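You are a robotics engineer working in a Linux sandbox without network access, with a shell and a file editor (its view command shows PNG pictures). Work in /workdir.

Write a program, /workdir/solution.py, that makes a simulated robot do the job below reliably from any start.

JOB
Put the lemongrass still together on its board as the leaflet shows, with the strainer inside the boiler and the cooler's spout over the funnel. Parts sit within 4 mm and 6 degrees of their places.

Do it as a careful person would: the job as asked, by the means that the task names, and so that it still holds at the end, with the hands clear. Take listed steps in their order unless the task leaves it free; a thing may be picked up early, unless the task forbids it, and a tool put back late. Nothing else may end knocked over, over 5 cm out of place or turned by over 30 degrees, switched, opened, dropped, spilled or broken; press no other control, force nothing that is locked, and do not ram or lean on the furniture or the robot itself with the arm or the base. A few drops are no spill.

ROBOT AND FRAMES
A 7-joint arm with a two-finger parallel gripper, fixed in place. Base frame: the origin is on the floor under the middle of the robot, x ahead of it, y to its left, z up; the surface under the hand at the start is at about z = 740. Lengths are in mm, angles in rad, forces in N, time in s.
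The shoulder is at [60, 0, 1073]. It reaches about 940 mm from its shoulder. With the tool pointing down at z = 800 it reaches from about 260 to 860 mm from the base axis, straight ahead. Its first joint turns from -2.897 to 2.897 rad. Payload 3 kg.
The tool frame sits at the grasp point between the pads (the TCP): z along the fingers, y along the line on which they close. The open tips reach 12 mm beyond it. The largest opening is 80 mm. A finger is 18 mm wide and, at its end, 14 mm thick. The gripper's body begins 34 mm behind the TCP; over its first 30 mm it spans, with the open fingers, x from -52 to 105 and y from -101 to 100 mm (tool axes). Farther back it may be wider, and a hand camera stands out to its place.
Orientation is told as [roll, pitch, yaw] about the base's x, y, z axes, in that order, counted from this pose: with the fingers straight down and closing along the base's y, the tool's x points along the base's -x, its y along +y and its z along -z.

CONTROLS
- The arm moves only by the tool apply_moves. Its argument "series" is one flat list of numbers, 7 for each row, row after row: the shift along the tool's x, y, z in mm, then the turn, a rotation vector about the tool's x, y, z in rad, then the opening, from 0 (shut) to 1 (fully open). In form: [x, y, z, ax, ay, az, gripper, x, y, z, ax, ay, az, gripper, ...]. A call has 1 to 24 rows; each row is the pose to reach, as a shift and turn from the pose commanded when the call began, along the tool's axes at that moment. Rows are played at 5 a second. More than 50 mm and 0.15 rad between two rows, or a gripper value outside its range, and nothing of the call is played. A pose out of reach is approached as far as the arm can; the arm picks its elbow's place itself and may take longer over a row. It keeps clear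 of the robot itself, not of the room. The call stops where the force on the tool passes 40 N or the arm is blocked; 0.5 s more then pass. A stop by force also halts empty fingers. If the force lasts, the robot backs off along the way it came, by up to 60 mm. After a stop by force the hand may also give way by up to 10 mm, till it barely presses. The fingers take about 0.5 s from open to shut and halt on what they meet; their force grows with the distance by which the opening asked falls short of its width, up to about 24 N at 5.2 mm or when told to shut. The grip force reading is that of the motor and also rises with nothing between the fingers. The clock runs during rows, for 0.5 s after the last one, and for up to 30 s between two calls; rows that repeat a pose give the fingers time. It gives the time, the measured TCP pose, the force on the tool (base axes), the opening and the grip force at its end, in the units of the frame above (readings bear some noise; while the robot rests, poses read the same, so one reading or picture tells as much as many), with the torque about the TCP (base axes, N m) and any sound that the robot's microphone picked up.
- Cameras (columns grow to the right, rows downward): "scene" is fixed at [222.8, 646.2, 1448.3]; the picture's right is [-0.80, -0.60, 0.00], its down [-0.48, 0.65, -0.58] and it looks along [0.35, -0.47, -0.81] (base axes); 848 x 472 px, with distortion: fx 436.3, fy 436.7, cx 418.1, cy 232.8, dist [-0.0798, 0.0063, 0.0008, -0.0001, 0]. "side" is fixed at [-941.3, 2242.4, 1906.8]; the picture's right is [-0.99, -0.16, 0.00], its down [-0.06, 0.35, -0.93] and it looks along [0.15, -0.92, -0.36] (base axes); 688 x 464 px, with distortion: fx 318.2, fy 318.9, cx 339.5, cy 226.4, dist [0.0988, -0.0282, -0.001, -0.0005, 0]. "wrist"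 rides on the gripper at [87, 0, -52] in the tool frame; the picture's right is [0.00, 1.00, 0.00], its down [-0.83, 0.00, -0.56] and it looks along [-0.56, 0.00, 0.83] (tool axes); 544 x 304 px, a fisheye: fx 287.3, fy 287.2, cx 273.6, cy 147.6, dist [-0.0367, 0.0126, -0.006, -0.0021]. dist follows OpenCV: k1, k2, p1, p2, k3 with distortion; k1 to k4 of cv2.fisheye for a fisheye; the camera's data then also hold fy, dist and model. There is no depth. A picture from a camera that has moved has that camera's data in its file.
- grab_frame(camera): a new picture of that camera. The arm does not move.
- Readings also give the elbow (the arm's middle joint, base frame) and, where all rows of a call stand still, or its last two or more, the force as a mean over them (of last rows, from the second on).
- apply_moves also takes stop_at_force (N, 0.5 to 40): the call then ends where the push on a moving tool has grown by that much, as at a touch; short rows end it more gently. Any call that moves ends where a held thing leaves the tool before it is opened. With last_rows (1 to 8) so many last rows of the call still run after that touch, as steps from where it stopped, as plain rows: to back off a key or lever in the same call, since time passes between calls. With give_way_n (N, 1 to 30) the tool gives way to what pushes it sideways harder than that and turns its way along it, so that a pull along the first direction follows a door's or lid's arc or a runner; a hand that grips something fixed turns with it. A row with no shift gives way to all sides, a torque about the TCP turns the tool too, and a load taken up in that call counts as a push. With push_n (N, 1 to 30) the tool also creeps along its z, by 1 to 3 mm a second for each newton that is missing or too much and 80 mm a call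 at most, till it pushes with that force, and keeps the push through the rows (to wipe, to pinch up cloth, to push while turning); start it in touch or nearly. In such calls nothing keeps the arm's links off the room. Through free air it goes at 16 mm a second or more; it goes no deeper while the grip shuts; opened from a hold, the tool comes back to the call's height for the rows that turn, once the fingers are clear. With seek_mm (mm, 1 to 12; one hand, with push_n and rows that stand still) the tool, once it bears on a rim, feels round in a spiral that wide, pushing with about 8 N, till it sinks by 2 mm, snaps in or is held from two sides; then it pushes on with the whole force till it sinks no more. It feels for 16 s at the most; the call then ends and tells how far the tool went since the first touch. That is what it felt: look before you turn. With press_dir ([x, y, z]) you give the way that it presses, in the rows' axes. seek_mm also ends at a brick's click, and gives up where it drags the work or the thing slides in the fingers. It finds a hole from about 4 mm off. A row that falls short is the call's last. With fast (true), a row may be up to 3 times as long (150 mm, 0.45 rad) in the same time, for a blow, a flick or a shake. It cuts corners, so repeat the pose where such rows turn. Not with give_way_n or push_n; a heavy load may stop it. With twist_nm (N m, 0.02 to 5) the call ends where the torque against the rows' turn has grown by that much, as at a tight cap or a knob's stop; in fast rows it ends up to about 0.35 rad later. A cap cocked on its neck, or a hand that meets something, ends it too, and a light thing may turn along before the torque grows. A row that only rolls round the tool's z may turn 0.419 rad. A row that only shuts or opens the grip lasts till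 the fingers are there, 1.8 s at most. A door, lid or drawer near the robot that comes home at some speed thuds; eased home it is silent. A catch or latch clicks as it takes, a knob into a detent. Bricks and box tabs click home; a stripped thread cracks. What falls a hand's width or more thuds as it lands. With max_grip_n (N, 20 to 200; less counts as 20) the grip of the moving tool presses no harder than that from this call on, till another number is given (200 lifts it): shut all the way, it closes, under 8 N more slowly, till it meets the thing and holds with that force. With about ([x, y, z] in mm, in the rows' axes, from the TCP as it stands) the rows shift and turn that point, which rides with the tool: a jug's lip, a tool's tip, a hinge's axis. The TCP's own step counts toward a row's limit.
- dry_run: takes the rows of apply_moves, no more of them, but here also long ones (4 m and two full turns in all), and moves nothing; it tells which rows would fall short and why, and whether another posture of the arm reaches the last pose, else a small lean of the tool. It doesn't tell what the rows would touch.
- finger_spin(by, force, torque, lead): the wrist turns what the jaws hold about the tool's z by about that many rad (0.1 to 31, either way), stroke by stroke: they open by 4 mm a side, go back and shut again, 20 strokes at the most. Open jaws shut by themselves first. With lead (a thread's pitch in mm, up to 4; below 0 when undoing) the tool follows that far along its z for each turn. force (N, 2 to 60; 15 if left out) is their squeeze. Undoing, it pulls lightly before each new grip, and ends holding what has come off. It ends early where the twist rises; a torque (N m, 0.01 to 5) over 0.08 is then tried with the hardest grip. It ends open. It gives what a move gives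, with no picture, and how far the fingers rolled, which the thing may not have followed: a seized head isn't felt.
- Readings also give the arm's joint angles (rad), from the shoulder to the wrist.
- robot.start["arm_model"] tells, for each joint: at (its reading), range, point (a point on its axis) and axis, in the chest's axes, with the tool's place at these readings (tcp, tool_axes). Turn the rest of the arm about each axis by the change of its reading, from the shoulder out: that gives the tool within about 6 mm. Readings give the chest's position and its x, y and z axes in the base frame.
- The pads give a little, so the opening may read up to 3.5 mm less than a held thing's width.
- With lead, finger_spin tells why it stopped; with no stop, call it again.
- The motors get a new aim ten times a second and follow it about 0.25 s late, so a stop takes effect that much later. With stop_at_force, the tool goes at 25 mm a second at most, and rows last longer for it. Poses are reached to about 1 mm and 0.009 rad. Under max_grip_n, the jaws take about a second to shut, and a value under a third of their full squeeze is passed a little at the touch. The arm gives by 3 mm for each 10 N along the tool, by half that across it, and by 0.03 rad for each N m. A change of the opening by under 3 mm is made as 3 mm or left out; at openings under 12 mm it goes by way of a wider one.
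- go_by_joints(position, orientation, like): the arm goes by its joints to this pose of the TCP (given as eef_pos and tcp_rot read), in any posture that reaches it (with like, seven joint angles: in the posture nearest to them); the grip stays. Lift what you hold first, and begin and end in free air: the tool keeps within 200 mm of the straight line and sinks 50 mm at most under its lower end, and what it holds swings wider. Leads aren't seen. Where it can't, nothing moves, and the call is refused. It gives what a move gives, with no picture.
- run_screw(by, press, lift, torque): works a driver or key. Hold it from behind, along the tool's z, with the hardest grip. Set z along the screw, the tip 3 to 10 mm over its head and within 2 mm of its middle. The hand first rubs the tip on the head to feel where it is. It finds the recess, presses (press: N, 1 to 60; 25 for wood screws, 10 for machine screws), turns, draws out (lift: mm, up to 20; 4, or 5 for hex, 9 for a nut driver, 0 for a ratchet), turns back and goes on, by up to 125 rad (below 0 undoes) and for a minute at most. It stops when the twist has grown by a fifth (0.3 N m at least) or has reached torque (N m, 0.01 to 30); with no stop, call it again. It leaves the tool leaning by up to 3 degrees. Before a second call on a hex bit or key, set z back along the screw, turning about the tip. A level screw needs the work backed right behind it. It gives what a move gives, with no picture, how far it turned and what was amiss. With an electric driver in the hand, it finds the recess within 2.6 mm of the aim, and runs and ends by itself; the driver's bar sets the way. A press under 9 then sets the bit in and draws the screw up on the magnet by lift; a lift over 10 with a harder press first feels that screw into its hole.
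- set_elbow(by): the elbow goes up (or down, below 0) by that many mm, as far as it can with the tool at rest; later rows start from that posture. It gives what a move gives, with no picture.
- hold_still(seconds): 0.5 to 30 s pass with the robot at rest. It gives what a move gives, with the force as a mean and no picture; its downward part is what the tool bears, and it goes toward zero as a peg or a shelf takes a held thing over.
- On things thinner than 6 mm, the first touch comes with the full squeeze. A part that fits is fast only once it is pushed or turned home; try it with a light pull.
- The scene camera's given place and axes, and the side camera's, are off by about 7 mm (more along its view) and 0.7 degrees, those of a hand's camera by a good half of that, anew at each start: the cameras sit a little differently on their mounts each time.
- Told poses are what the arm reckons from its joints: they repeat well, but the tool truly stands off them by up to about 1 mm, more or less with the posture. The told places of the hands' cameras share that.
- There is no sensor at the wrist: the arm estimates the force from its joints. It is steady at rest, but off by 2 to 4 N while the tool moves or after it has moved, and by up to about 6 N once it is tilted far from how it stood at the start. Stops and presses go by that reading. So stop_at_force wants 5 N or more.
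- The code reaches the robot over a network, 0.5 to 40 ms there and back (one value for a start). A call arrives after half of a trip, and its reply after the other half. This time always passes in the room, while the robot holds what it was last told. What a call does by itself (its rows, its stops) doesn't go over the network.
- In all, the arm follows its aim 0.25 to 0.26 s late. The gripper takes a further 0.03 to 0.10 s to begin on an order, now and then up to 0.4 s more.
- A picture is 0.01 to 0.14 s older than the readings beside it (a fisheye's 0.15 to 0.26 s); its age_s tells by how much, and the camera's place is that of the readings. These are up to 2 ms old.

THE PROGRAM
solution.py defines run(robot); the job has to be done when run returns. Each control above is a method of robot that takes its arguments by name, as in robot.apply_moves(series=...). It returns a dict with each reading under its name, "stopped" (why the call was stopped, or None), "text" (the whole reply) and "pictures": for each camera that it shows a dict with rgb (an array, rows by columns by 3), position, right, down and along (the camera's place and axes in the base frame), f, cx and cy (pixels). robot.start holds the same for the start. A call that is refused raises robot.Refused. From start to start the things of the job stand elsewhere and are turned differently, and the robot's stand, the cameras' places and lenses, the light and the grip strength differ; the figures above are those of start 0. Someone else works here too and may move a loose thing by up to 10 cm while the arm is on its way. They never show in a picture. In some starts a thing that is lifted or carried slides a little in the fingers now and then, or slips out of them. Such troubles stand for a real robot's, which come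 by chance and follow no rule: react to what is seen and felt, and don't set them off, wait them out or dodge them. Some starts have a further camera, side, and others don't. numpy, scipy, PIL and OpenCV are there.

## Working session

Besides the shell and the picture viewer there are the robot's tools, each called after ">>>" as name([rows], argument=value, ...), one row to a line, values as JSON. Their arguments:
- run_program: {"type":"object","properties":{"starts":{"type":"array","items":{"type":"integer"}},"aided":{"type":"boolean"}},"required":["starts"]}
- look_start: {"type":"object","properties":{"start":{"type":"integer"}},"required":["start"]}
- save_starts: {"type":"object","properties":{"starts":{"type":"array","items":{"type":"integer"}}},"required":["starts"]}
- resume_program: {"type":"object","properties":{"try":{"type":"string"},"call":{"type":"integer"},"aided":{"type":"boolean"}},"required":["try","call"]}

Start 0 reads:
t: 0.0
eef_pos: [407.4, 157.3, 1012.2]
tcp_rot: [0.0, 0.0, 0.0]
contact_force: [0.0, 0.0, 0.0]
moment: [0.0, 0.0, 0.0]
width: 80.0
grasp_force: 0.1
joint angles: [0.414, -0.435, 0.01, 2.679, 0.005, 0.897, 0.421]
elbow: [6.1, -23.1, 1394.0]
chest position: [-0.1, 0.1, 1072.9]
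chest axes: [[1.0, 0.0, 0.0], [0.0, 1.0, 0.0], [0.0, 0.0, 1.0]]
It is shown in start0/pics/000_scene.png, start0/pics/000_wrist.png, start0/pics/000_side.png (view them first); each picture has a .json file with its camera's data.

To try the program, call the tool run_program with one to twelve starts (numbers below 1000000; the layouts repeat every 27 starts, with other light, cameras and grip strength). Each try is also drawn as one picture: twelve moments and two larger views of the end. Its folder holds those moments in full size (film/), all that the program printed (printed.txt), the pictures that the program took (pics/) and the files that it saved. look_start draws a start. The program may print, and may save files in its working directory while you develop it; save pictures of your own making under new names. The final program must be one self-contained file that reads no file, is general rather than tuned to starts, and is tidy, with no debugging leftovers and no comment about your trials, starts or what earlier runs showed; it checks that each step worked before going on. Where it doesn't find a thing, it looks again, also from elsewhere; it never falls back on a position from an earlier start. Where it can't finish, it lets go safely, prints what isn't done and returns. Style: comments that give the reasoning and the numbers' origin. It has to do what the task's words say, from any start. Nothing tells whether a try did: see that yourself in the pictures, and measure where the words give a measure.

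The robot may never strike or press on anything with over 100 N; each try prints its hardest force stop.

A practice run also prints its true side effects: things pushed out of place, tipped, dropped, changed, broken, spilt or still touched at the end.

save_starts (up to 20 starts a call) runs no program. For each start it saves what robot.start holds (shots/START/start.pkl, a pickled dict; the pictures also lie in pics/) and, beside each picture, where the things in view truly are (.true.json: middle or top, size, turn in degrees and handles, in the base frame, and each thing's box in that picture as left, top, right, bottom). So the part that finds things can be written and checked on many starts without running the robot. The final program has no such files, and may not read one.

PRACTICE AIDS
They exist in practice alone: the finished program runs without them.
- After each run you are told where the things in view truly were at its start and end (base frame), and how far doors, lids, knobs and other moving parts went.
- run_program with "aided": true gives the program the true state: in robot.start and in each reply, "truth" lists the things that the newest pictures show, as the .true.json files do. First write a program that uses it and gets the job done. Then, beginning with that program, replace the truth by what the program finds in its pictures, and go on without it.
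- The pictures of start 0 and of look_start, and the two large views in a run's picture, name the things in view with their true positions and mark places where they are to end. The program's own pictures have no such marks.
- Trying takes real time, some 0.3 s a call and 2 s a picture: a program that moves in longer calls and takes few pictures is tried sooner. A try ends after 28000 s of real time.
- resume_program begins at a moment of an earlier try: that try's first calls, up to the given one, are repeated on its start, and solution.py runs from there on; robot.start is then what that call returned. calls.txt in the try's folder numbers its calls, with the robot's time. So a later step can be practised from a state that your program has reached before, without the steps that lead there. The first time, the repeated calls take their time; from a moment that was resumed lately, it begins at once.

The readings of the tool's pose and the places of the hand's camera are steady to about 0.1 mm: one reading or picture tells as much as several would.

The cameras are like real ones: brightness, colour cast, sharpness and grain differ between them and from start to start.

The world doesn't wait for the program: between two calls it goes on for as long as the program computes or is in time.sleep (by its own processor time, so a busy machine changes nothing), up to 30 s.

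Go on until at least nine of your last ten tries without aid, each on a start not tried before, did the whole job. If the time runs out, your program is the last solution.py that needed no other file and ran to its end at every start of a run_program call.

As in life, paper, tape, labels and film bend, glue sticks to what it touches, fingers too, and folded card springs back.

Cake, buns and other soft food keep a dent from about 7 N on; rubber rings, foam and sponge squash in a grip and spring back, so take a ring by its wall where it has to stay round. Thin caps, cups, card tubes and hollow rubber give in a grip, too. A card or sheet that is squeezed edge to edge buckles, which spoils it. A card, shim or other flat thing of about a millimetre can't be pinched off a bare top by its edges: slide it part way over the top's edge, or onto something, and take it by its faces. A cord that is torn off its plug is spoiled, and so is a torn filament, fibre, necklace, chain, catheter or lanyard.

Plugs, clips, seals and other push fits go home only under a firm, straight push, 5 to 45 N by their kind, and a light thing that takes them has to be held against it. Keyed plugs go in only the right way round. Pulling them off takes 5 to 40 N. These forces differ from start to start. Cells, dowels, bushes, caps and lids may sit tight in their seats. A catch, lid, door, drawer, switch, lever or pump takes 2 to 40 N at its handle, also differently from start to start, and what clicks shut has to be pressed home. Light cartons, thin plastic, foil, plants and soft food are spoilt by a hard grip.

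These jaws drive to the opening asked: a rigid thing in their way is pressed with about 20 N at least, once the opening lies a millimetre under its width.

```bash
cd /workdir; ls -laR . | head -50; cat start0/pics/*.json; nproc; python3 -c "import cv2, scipy, numpy; print(cv2.__version__, scipy.__version__, numpy.__version__)"
```

```text
.:
total 16
drwxr-xr-x  4 agent agent 4096 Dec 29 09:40 .
drwxr-xr-x 22 root  root  4096 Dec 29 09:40 ..
drwxr-xr-x  2 agent agent 4096 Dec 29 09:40 pics
drwxr-xr-x  3 agent agent 4096 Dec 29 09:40 start0

./pics:
total 8
drwxr-xr-x 2 agent agent 4096 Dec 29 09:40 .
drwxr-xr-x 4 agent agent 4096 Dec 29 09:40 ..

./start0:
total 12
drwxr-xr-x 3 agent agent 4096 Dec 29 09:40 .
drwxr-xr-x 4 agent agent 4096 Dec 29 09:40 ..
drwxr-xr-x 2 agent agent 4096 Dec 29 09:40 pics

./start0/pics:
total 1388
drwxr-xr-x 2 agent agent   4096 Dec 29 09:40 .
drwxr-xr-x 3 agent agent   4096 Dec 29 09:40 ..
-rw-r--r-- 1 agent agent    276 Jan  1  1970 000_scene.json
-rw-r--r-- 1 agent agent 621407 Jan  1  1970 000_scene.png
-rw-r--r-- 1 agent agent    278 Jan  1  1970 000_side.json
-rw-r--r-- 1 agent agent 499296 Jan  1  1970 000_side.png
-rw-r--r-- 1 agent agent    270 Jan  1  1970 000_wrist.json
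-rw-r--r-- 1 agent agent 276414 Jan  1  1970 000_wrist.png
{"position": [222.8, 646.2, 1448.3], "right": [-0.8035, -0.5953, 0.0], "down": [-0.4842, 0.6535, -0.5819], "along": [0.3464, -0.4675, -0.8133], "f": 436.3, "cx": 418.1, "cy": 232.8, "fy": 436.7, "dist": [-0.0798, 0.0063, 0.0008, -0.0001, 0], "model": "radial", "age_s": 0.053}{"position": [-941.3, 2242.4, 1906.8], "right": [-0.9869, -0.1611, 0.0], "down": [-0.0574, 0.3518, -0.9343], "along": [0.1505, -0.9221, -0.3564], "f": 318.2, "cx": 339.5, "cy": 226.4, "fy": 318.9, "dist": [0.0988, -0.0282, -0.001, -0.0005, 0], "model": "radial", "age_s": 0.063}{"position": [320.7, 157.7, 1064.9], "right": [-0.0025, 1.0, 0.0004], "down": [0.8268, 0.0018, 0.5626], "along": [0.5626, 0.0018, -0.8268], "f": 287.3, "cx": 273.6, "cy": 147.6, "fy": 287.2, "dist": [-0.0367, 0.0126, -0.006, -0.0021], "model": "fisheye", "age_s": 0.218}2
4.12.0 1.16.1 2.3.5
```

View /workdir/start0/pics/000_scene.png

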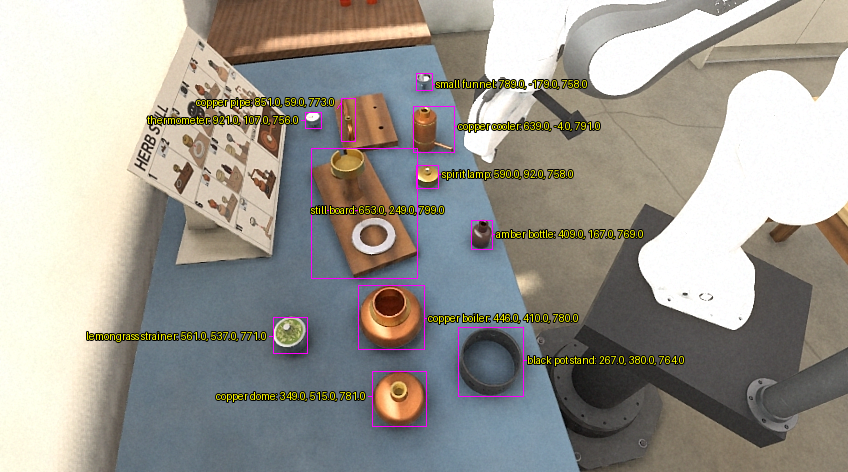

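View /workdir/start0/pics/000_wrist.png

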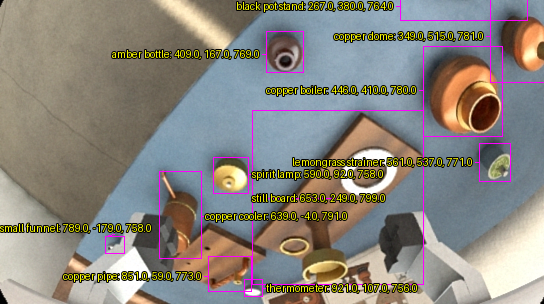

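View /workdir/start0/pics/000_side.png

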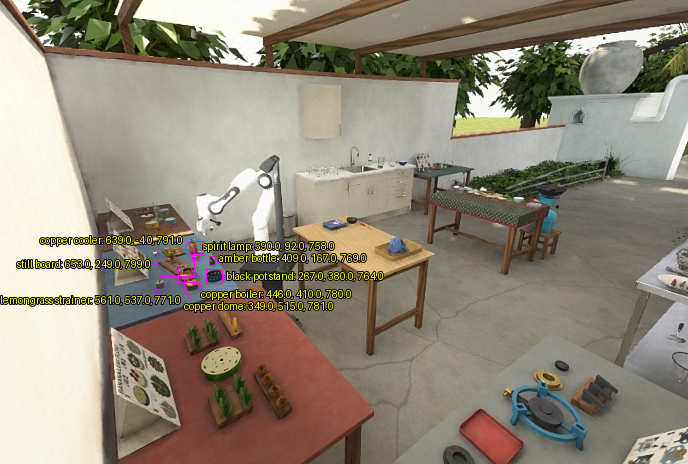

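>>> save_starts(starts=[0,1,2,3,4,5,6,7,8,9,10,11,12,13,14,15,16,17,18,19])

```text
shots/0: start.pkl, pics/000_scene.true.json, pics/000_wrist.true.json, pics/000_side.true.json
shots/1: start.pkl, pics/000_scene.true.json, pics/000_wrist.true.json
shots/2: start.pkl, pics/000_scene.true.json, pics/000_wrist.true.json, pics/000_side.true.json
shots/3: start.pkl, pics/000_scene.true.json, pics/000_wrist.true.json, pics/000_side.true.json
shots/4: start.pkl, pics/000_scene.true.json, pics/000_wrist.true.json, pics/000_side.true.json
shots/5: start.pkl, pics/000_scene.true.json, pics/000_wrist.true.json
shots/6: start.pkl, pics/000_scene.true.json, pics/000_wrist.true.json, pics/000_side.true.json
shots/7: start.pkl, pics/000_scene.true.json, pics/000_wrist.true.json, pics/000_side.true.json
shots/8: start.pkl, pics/000_scene.true.json, pics/000_wrist.true.json, pics/000_side.true.json
shots/9: start.pkl, pics/000_scene.true.json, pics/000_wrist.true.json
shots/10: start.pkl, pics/000_scene.true.json, pics/000_wrist.true.json, pics/000_side.true.json
shots/11: start.pkl, pics/000_scene.true.json, pics/000_wrist.true.json, pics/000_side.true.json
shots/12: start.pkl, pics/000_scene.true.json, pics/000_wrist.true.json, pics/000_side.true.json
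shots/13: start.pkl, pics/000_scene.true.json, pics/000_wrist.true.json, pics/000_side.true.json
shots/14: start.pkl, pics/000_scene.true.json, pics/000_wrist.true.json
shots/15: start.pkl, pics/000_scene.true.json, pics/000_wrist.true.json, pics/000_side.true.json
shots/16: start.pkl, pics/000_scene.true.json, pics/000_wrist.true.json, pics/000_side.true.json
shots/17: start.pkl, pics/000_scene.true.json, pics/000_wrist.true.json, pics/000_side.true.json
shots/18: start.pkl, pics/000_scene.true.json, pics/000_wrist.true.json, pics/000_side.true.json
shots/19: start.pkl, pics/000_scene.true.json, pics/000_wrist.true.json, pics/000_side.true.json
```

>>> look_start(start=1)

```text
t: 0.0
eef_pos: [245.2, 362.8, 1018.4]
tcp_rot: [0.0, 0.0, 0.0]
contact_force: [0.0, 0.0, 0.0]
moment: [0.0, 0.0, 0.0]
width: 80.0
grasp_force: 0.0
joint angles: [1.077, -0.36, 0.023, 2.595, 0.01, 0.906, 1.091]
elbow: [41.9, -28.9, 1398.0]
chest position: [0.3, 0.0, 1072.8]
chest axes: [[1.0, 0.0, 0.0], [0.0, 1.0, 0.0], [0.0, 0.0, 1.0]]
pictures: runs/002_start1/pics/000_scene.png, runs/002_start1/pics/000_wrist.png
```

```bash
cd /workdir; ls shots/0 shots/0/pics; cat shots/0/pics/000_scene.true.json; echo; python3 -c "
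import pickle
d=pickle.load(open('shots/0/start.pkl','rb'))
for k,v in d.items():
    if k=='pictures':
        for c,p in v.items(): print(c,{a:(b if a!='rgb' else b.shape) for a,b in p.items()})
    else: print(k,v)
"
```

```text
shots/0:
pics
start.pkl

shots/0/pics:
000_scene.json
000_scene.png
000_scene.true.json
000_side.json
000_side.png
000_side.true.json
000_wrist.json
000_wrist.png
000_wrist.true.json
{"time_s": 0.0, "things": [{"name": "still board", "centre": [653.0, 249.0, 799.0], "size": [300.0, 130.0, 118.0], "yaw": -31.0, "tilt": 0, "foot_top_z": [740.0, 858.0], "box": [311, 148, 417, 278]}, {"name": "spirit lamp", "centre": [590.0, 92.0, 758.0], "size": [50.0, 50.0, 35.0], "yaw": 11.0, "tilt": 0, "foot_top_z": [740.0, 775.0], "box": [416, 165, 438, 188]}, {"name": "black pot stand", "centre": [267.0, 380.0, 764.0], "size": [96.0, 96.0, 48.0], "yaw": 24.0, "tilt": 0, "foot_top_z": [740.0, 788.0], "box": [458, 327, 523, 396]}, {"name": "copper boiler", "centre": [446.0, 410.0, 780.0], "size": [110.0, 110.0, 80.0], "yaw": -34.0, "tilt": 0, "foot_top_z": [740.0, 820.0], "box": [358, 285, 424, 349]}, {"name": "lemongrass strainer", "centre": [561.0, 537.0, 771.0], "size": [54.0, 54.0, 62.0], "yaw": 27.0, "tilt": 0, "foot_top_z": [740.0, 802.0], "box": [273, 317, 307, 353]}, {"name": "copper dome", "centre": [349.0, 515.0, 781.0], "size": [83.0, 83.0, 82.0], "yaw": 166.0, "tilt": 0, "foot_top_z": [740.0, 822.0], "box": [372, 371, 426, 426]}, {"name": "amber bottle", "centre": [409.0, 167.0, 769.0], "size": [40.0, 40.0, 58.0], "yaw": 70.0, "tilt": 0, "foot_top_z": [740.0, 798.0], "box": [471, 220, 492, 249]}, {"name": "small funnel", "centre": [789.0, -179.0, 758.0], "size": [38.0, 40.0, 37.0], "yaw": -13.0, "tilt": 0, "foot_top_z": [740.0, 777.0], "box": [416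, 73, 432, 90]}, {"name": "copper cooler", "centre": [639.0, -4.0, 791.0], "size": [102.0, 54.0, 103.0], "yaw": -168.0, "tilt": 0, "foot_top_z": [740.0, 843.0], "box": [413, 106, 454, 152]}, {"name": "copper pipe", "centre": [851.0, 59.0, 773.0], "size": [140.0, 16.0, 58.0], "yaw": -40.0, "tilt": 0, "foot_top_z": [744.0, 802.0], "box": [341, 98, 355, 141]}, {"name": "thermometer", "centre": [921.0, 107.0, 756.0], "size": [36.0, 36.0, 33.0], "yaw": -102.0, "tilt": 0, "foot_top_z": [740.0, 773.0], "box": [305, 112, 321, 128]}]}
stopped None
text t: 0.0
eef_pos: [407.4, 157.3, 1012.2]
tcp_rot: [0.0, 0.0, 0.0]
contact_force: [0.0, 0.0, 0.0]
moment: [0.0, 0.0, 0.0]
width: 80.0
grasp_force: 0.1
joint angles: [0.414, -0.435, 0.01, 2.679, 0.005, 0.897, 0.421]
elbow: [6.1, -23.1, 1394.0]
chest position: [-0.1, 0.1, 1072.9]
chest axes: [[1.0, 0.0, 0.0], [0.0, 1.0, 0.0], [0.0, 0.0, 1.0]]
t 0.0
eef_pos [407.4, 157.3, 1012.2]
tcp_rot [0.0, 0.0, 0.0]
contact_force [0.0, 0.0, 0.0]
moment [0.0, 0.0, 0.0]
width 80.0
grasp_force 0.1
joint angles [0.414, -0.435, 0.01, 2.679, 0.005, 0.897, 0.421]
elbow [6.1, -23.1, 1394.0]
chest position [-0.1, 0.1, 1072.9]
chest axes [[1.0, 0.0, 0.0], [0.0, 1.0, 0.0], [0.0, 0.0, 1.0]]
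scene {'position': array([ 222.8,  646.2, 1448.3]), 'right': array([-0.8035, -0.5953,  0.    ]), 'down': array([-0.4842,  0.6535, -0.5819]), 'along': array([ 0.3464, -0.4675, -0.8133]), 'f': 436.3, 'cx': 418.1, 'cy': 232.8, 'fy': 436.7, 'dist': array([-0.0798,  0.0063,  0.0008, -0.0001,  0.    ]), 'model': 'radial', 'age_s': 0.053, 'rgb': (472, 848, 3)}
wrist {'position': array([ 320.7,  157.7, 1064.9]), 'right': array([-2.5e-03,  1.0e+00,  4.0e-04]), 'down': array([0.8268, 0.0018, 0.5626]), 'along': array([ 0.5626,  0.0018, -0.8268]), 'f': 287.3, 'cx': 273.6, 'cy': 147.6, 'fy': 287.2, 'dist': array([-0.0367,  0.0126, -0.006 , -0.0021]), 'model': 'fisheye', 'age_s': 0.218, 'rgb': (304, 544, 3)}
side {'position': array([-941.3, 2242.4, 1906.8]), 'right': array([-0.9869, -0.1611,  0.    ]), 'down': array([-0.0574,  0.3518, -0.9343]), 'along': array([ 0.1505, -0.9221, -0.3564]), 'f': 318.2, 'cx': 339.5, 'cy': 226.4, 'fy': 318.9, 'dist': array([ 0.0988, -0.0282, -0.001 , -0.0005,  0.    ]), 'model': 'radial', 'age_s': 0.063, 'rgb': (464, 688, 3)}
arm_model {'at': [0.41452, -0.43424, 0.01082, 2.67873, 0.00593, 0.8971, 0.42028], 'range': [[-2.86234, 2.86234], [-1.72788, 1.72788], [-2.86234, 2.86234], [0.10472, 3.03687], [-2.86234, 2.86234], [-0.57596, 3.12414], [-3.64774, 2.07694]], 'point': [[60.0, 0.0, 0.0], [60.0, 0.0, 0.0], [-61.7, -53.5, 286.7], [6.4, -22.6, 321.4], [327.2, 121.4, 146.3], [327.2, 121.4, 146.3], [407.5, 157.4, 39.3]], 'axis': [[0.0, 0.0, 1.0], [-0.4027, 0.9153, 0.0], [-0.3851, -0.1694, 0.9072], [-0.4116, 0.9113, -0.0045], [0.7134, 0.3191, -0.6238], [-0.4083, 0.9129, 0.0001], [0.0001, 0.0001, -1.0]], 'slides': [False, False, False, False, False, False, False], 'tcp': [407.5, 157.4, -60.7], 'tool_axes': [[-1.0, -0.0004, -0.0001], [-0.0004, 1.0, 0.0001], [0.0001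, 0.0001, -1.0]]}
```

View /workdir/runs/002_start1/pics/000_scene.png

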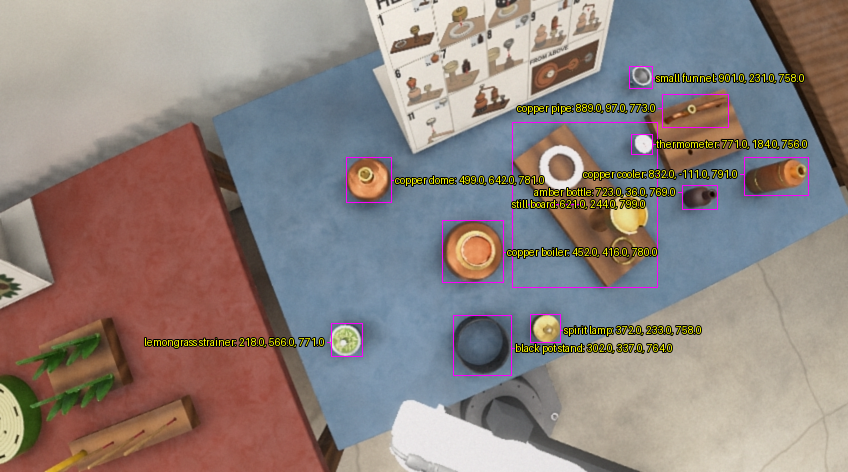

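>>> save_starts(starts=[20,21,22,23,24,25,26,27,28,29,30,31,32,33,34,35,36,37,38,39])

```text
shots/20: start.pkl, pics/000_scene.true.json, pics/000_wrist.true.json, pics/000_side.true.json
shots/21: start.pkl, pics/000_scene.true.json, pics/000_wrist.true.json, pics/000_side.true.json
shots/22: start.pkl, pics/000_scene.true.json, pics/000_wrist.true.json, pics/000_side.true.json
shots/23: start.pkl, pics/000_scene.true.json, pics/000_wrist.true.json, pics/000_side.true.json
shots/24: start.pkl, pics/000_scene.true.json, pics/000_wrist.true.json
shots/25: start.pkl, pics/000_scene.true.json, pics/000_wrist.true.json, pics/000_side.true.json
shots/26: start.pkl, pics/000_scene.true.json, pics/000_wrist.true.json, pics/000_side.true.json
shots/27: start.pkl, pics/000_scene.true.json, pics/000_wrist.true.json, pics/000_side.true.json
shots/28: start.pkl, pics/000_scene.true.json, pics/000_wrist.true.json
shots/29: start.pkl, pics/000_scene.true.json, pics/000_wrist.true.json
shots/30: start.pkl, pics/000_scene.true.json, pics/000_wrist.true.json, pics/000_side.true.json
shots/31: start.pkl, pics/000_scene.true.json, pics/000_wrist.true.json, pics/000_side.true.json
shots/32: start.pkl, pics/000_scene.true.json, pics/000_wrist.true.json
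shots/33: start.pkl, pics/000_scene.true.json, pics/000_wrist.true.json, pics/000_side.true.json
shots/34: start.pkl, pics/000_scene.true.json, pics/000_wrist.true.json
shots/35: start.pkl, pics/000_scene.true.json, pics/000_wrist.true.json, pics/000_side.true.json
shots/36: start.pkl, pics/000_scene.true.json, pics/000_wrist.true.json, pics/000_side.true.json
shots/37: start.pkl, pics/000_scene.true.json, pics/000_wrist.true.json
shots/38: start.pkl, pics/000_scene.true.json, pics/000_wrist.true.json, pics/000_side.true.json
shots/39: start.pkl, pics/000_scene.true.json, pics/000_wrist.true.json
```

```bash
cd /workdir; mkdir -p dev viz; cat > dev/mont.py <<'E'
import cv2, numpy as np, sys, pickle
def mont(ims, cols):
    h=max(i.shape[0] for i in ims); w=max(i.shape[1] for i in ims)
    rows=(len(ims)+cols-1)//cols
    M=np.zeros((rows*h,cols*w,3),np.uint8)
    for k,i in enumerate(ims):
        M[k//cols*h:k//cols*h+i.shape[0],k%cols*w:k%cols*w+i.shape[1]]=i
    return M
if __name__=='__main__':
    for b in range(3):
        ims=[]
        for s in range(b*9,b*9+9):
            d=pickle.load(open(f'shots/{s}/start.pkl','rb'))
            im=d['pictures']['scene']['rgb'][:,:,::-1].copy()
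            im=cv2.resize(im,(660,int(660*im.shape[0]/im.shape[1])),interpolation=cv2.INTER_AREA)
            cv2.putText(im,str(s),(5,25),0,1,(0,0,255),2); ims.append(im)
        cv2.imwrite(f'viz/scenes{b}.jpg',mont(ims,3))
E
python3 dev/mont.py; python3 - <<'E'
import pickle, json, numpy as np
for s in range(40):
    d=pickle.load(open(f'/workdir/shots/{s}/start.pkl','rb'))
    p=d['pictures']['scene']; w=d['pictures']['wrist']
    T={}
    for c in d['pictures']:
        for t in json.load(open(f'/workdir/shots/{s}/pics/000_{c}.true.json'))['things']: T[t['name']]=t
    b=T['still board']
    print(s,d['eef_pos'],p['position'],p['rgb'].shape[:2],p['f'],w['rgb'].shape[:2],w['f'],w['model'],len(T),b['centre'],b['yaw'],b['foot_top_z'])
E
```

```text
0 [407.4, 157.3, 1012.2] [ 222.8  646.2 1448.3] (472, 848) 436.3 (304, 544) 287.3 fisheye 11 [653.0, 249.0, 799.0] -31.0 [740.0, 858.0]
1 [245.2, 362.8, 1018.4] [ 400.5  500.2 1446.9] (472, 848) 368.1 (304, 544) 287.3 fisheye 11 [621.0, 244.0, 799.0] -121.0 [740.0, 858.0]
2 [387.4, 292.2, 1088.6] [  49.1 -494.4 1449.2] (472, 848) 340.5 (304, 544) 287.3 fisheye 11 [640.0, 287.0, 799.0] -44.0 [740.0, 858.0]
3 [475.8, -95.5, 999.3] [ 402.4  647.2 1447.7] (472, 848) 347.2 (304, 544) 287.3 fisheye 12 [436.0, 387.0, 799.0] 137.0 [740.0, 858.0]
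4 [445.5, 192.3, 1019.6] [ 398.4  647.  1447.6] (472, 848) 370.9 (304, 544) 287.3 fisheye 11 [594.0, 382.0, 799.0] -45.0 [740.0, 858.0]
5 [251.8, 446.2, 1083.7] [ 398.   646.2 1288.1] (472, 848) 337.3 (304, 544) 287.3 fisheye 11 [616.0, 214.0, 799.0] -44.0 [740.0, 858.0]
6 [425.2, 97.5, 1097.0] [-370.2 1545.1 2306.6] (472, 848) 346.5 (304, 544) 287.3 fisheye 11 [557.0, 304.0, 799.0] -132.0 [740.0, 858.0]
7 [418.5, 91.3, 1020.4] [  54.4  500.6 1448.1] (472, 848) 394.2 (304, 544) 287.3 fisheye 11 [527.0, 422.0, 799.0] -132.0 [740.0, 858.0]
8 [442.8, 306.9, 1008.5] [  50.8  646.2 1287.7] (472, 848) 327.4 (304, 544) 287.3 fisheye 13 [481.0, 320.0, 799.0] -48.0 [740.0, 858.0]
9 [210.4, 334.4, 996.4] [ 399.1  497.7 1287.2] (472, 848) 381.5 (304, 544) 287.3 fisheye 11 [496.0, 194.0, 799.0] 149.0 [740.0, 858.0]
10 [178.0, 436.5, 1070.8] [ 398.6  500.2 1446.9] (472, 848) 333.2 (304, 544) 287.3 fisheye 11 [491.0, 418.0, 799.0] -142.0 [740.0, 858.0]
11 [392.5, 328.3, 1066.7] [  55.7  649.7 1289.1] (472, 848) 361.1 (304, 544) 287.3 fisheye 11 [648.0, 270.0, 799.0] -45.0 [740.0, 858.0]
12 [473.4, 173.8, 1086.9] [ 222.3  646.5 1448.1] (472, 848) 387.5 (304, 544) 287.3 fisheye 12 [506.0, 315.0, 799.0] -43.0 [740.0, 858.0]
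13 [188.5, 362.0, 1091.8] [ 222.7  647.5 1447.7] (472, 848) 422.4 (304, 544) 287.3 fisheye 11 [559.0, 276.0, 799.0] -45.0 [740.0, 858.0]
14 [121.0, 382.8, 1097.7] [ 399.4  647.6 1447.2] (472, 848) 365.0 (304, 544) 287.3 fisheye 11 [494.0, 315.0, 799.0] 139.0 [740.0, 858.0]
15 [357.0, 431.0, 1053.3] [ 403.7 -494.5 1450.3] (472, 848) 404.5 (304, 544) 287.3 fisheye 11 [518.0, 469.0, 799.0] -42.0 [740.0, 858.0]
16 [544.4, -0.2, 1030.3] [ 220.4  497.7 1447.2] (472, 848) 327.4 (304, 544) 287.3 fisheye 12 [557.0, 339.0, 799.0] -47.0 [740.0, 858.0]
17 [419.5, 255.2, 1051.9] [  49.4  646.4 1447.7] (472, 848) 360.1 (304, 544) 287.3 fisheye 12 [351.0, 362.0, 799.0] 39.0 [740.0, 858.0]
18 [518.4, -52.0, 1016.3] [ 400.   497.1 1447.4] (472, 848) 336.2 (304, 544) 287.3 fisheye 11 [626.0, 397.0, 799.0] 133.0 [740.0, 858.0]
19 [363.3, 426.0, 1048.2] [  54.9  500.9 1288.5] (472, 848) 404.0 (304, 544) 287.3 fisheye 11 [558.0, 323.0, 799.0] -50.0 [740.0, 858.0]
20 [226.3, 511.3, 996.6] [ 397.6  647.5 1287.7] (472, 848) 389.1 (304, 544) 287.3 fisheye 12 [341.0, 431.0, 799.0] -51.0 [740.0, 858.0]
21 [382.0, -222.3, 1037.7] [ 221.5  644.  1449.7] (472, 848) 389.2 (304, 544) 287.3 fisheye 12 [574.0, -139.0, 799.0] -90.0 [740.0, 858.0]
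22 [391.6, 123.5, 1052.9] [  52.6 -495.  1449.1] (472, 848) 435.7 (304, 544) 287.3 fisheye 11 [716.0, -143.0, 799.0] 3.0 [740.0, 858.0]
23 [436.5, 211.5, 998.7] [-9446.8  4676.5  1918.5] (472, 848) 395.4 (304, 544) 287.3 fisheye 11 [608.0, 135.0, 799.0] -85.0 [740.0, 858.0]
24 [542.7, -106.9, 1092.3] [ 216.6 -644.4 1450.2] (472, 848) 327.4 (304, 544) 287.3 fisheye 11 [517.0, 308.0, 799.0] 152.0 [740.0, 858.0]
25 [428.2, 228.0, 992.7] [ 399.6  646.  1287.9] (472, 848) 351.1 (304, 544) 287.3 fisheye 11 [570.0, 220.0, 799.0] -41.0 [740.0, 858.0]
26 [372.0, 311.5, 1083.3] [ 221.2  646.6 1287.6] (472, 848) 327.4 (304, 544) 287.3 fisheye 12 [451.0, 244.0, 799.0] -147.0 [740.0, 858.0]
27 [475.5, 96.9, 1032.7] [ 221.7  645.4 1447.2] (472, 848) 380.5 (304, 544) 287.3 fisheye 11 [653.0, 249.0, 799.0] -31.0 [740.0, 858.0]
28 [542.7, 55.5, 1056.5] [ 223.4  647.2 1448.1] (472, 848) 353.6 (304, 544) 287.3 fisheye 12 [621.0, 244.0, 799.0] -121.0 [740.0, 858.0]
29 [398.2, 380.0, 1074.3] [  54.1  494.7 1287.3] (472, 848) 386.4 (304, 544) 287.3 fisheye 11 [640.0, 287.0, 799.0] -44.0 [740.0, 858.0]
30 [405.2, 267.1, 1005.0] [ 217.8 -493.5 1290.5] (472, 848) 327.4 (304, 544) 287.3 fisheye 11 [436.0, 387.0, 799.0] 137.0 [740.0, 858.0]
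31 [197.3, 372.7, 995.1] [ 399.2  499.1 1446.9] (472, 848) 413.0 (304, 544) 287.3 fisheye 11 [594.0, 382.0, 799.0] -45.0 [740.0, 858.0]
32 [473.1, -12.1, 1067.4] [  55.2  496.8 1289.5] (472, 848) 395.5 (304, 544) 287.3 fisheye 11 [616.0, 214.0, 799.0] -44.0 [740.0, 858.0]
33 [436.7, 211.8, 1024.5] [ 401.3  499.4 1447. ] (472, 848) 354.2 (304, 544) 287.3 fisheye 12 [557.0, 304.0, 799.0] -132.0 [740.0, 858.0]
34 [27.8, 472.7, 1081.9] [ 218.6  646.6 1447.7] (472, 848) 354.8 (304, 544) 287.3 fisheye 11 [527.0, 422.0, 799.0] -132.0 [740.0, 858.0]
35 [254.6, 488.0, 1016.3] [ 401.2  499.5 1447. ] (472, 848) 413.6 (304, 544) 287.3 fisheye 11 [481.0, 320.0, 799.0] -48.0 [740.0, 858.0]
36 [401.8, -40.8, 1091.8] [  55.2  499.6 1448.8] (472, 848) 329.9 (304, 544) 287.3 fisheye 11 [496.0, 194.0, 799.0] 149.0 [740.0, 858.0]
37 [426.0, 344.3, 1015.1] [ 401.6  647.7 1287.3] (472, 848) 336.8 (304, 544) 287.3 fisheye 11 [491.0, 418.0, 799.0] -142.0 [740.0, 858.0]
38 [432.3, -77.0, 997.4] [  54.7  647.4 1448.8] (472, 848) 381.9 (304, 544) 287.3 fisheye 11 [648.0, 270.0, 799.0] -45.0 [740.0, 858.0]
39 [489.7, 58.0, 1056.8] [ 224.1  647.4 1288.4] (472, 848) 327.4 (304, 544) 287.3 fisheye 12 [506.0, 315.0, 799.0] -43.0 [740.0, 858.0]
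```

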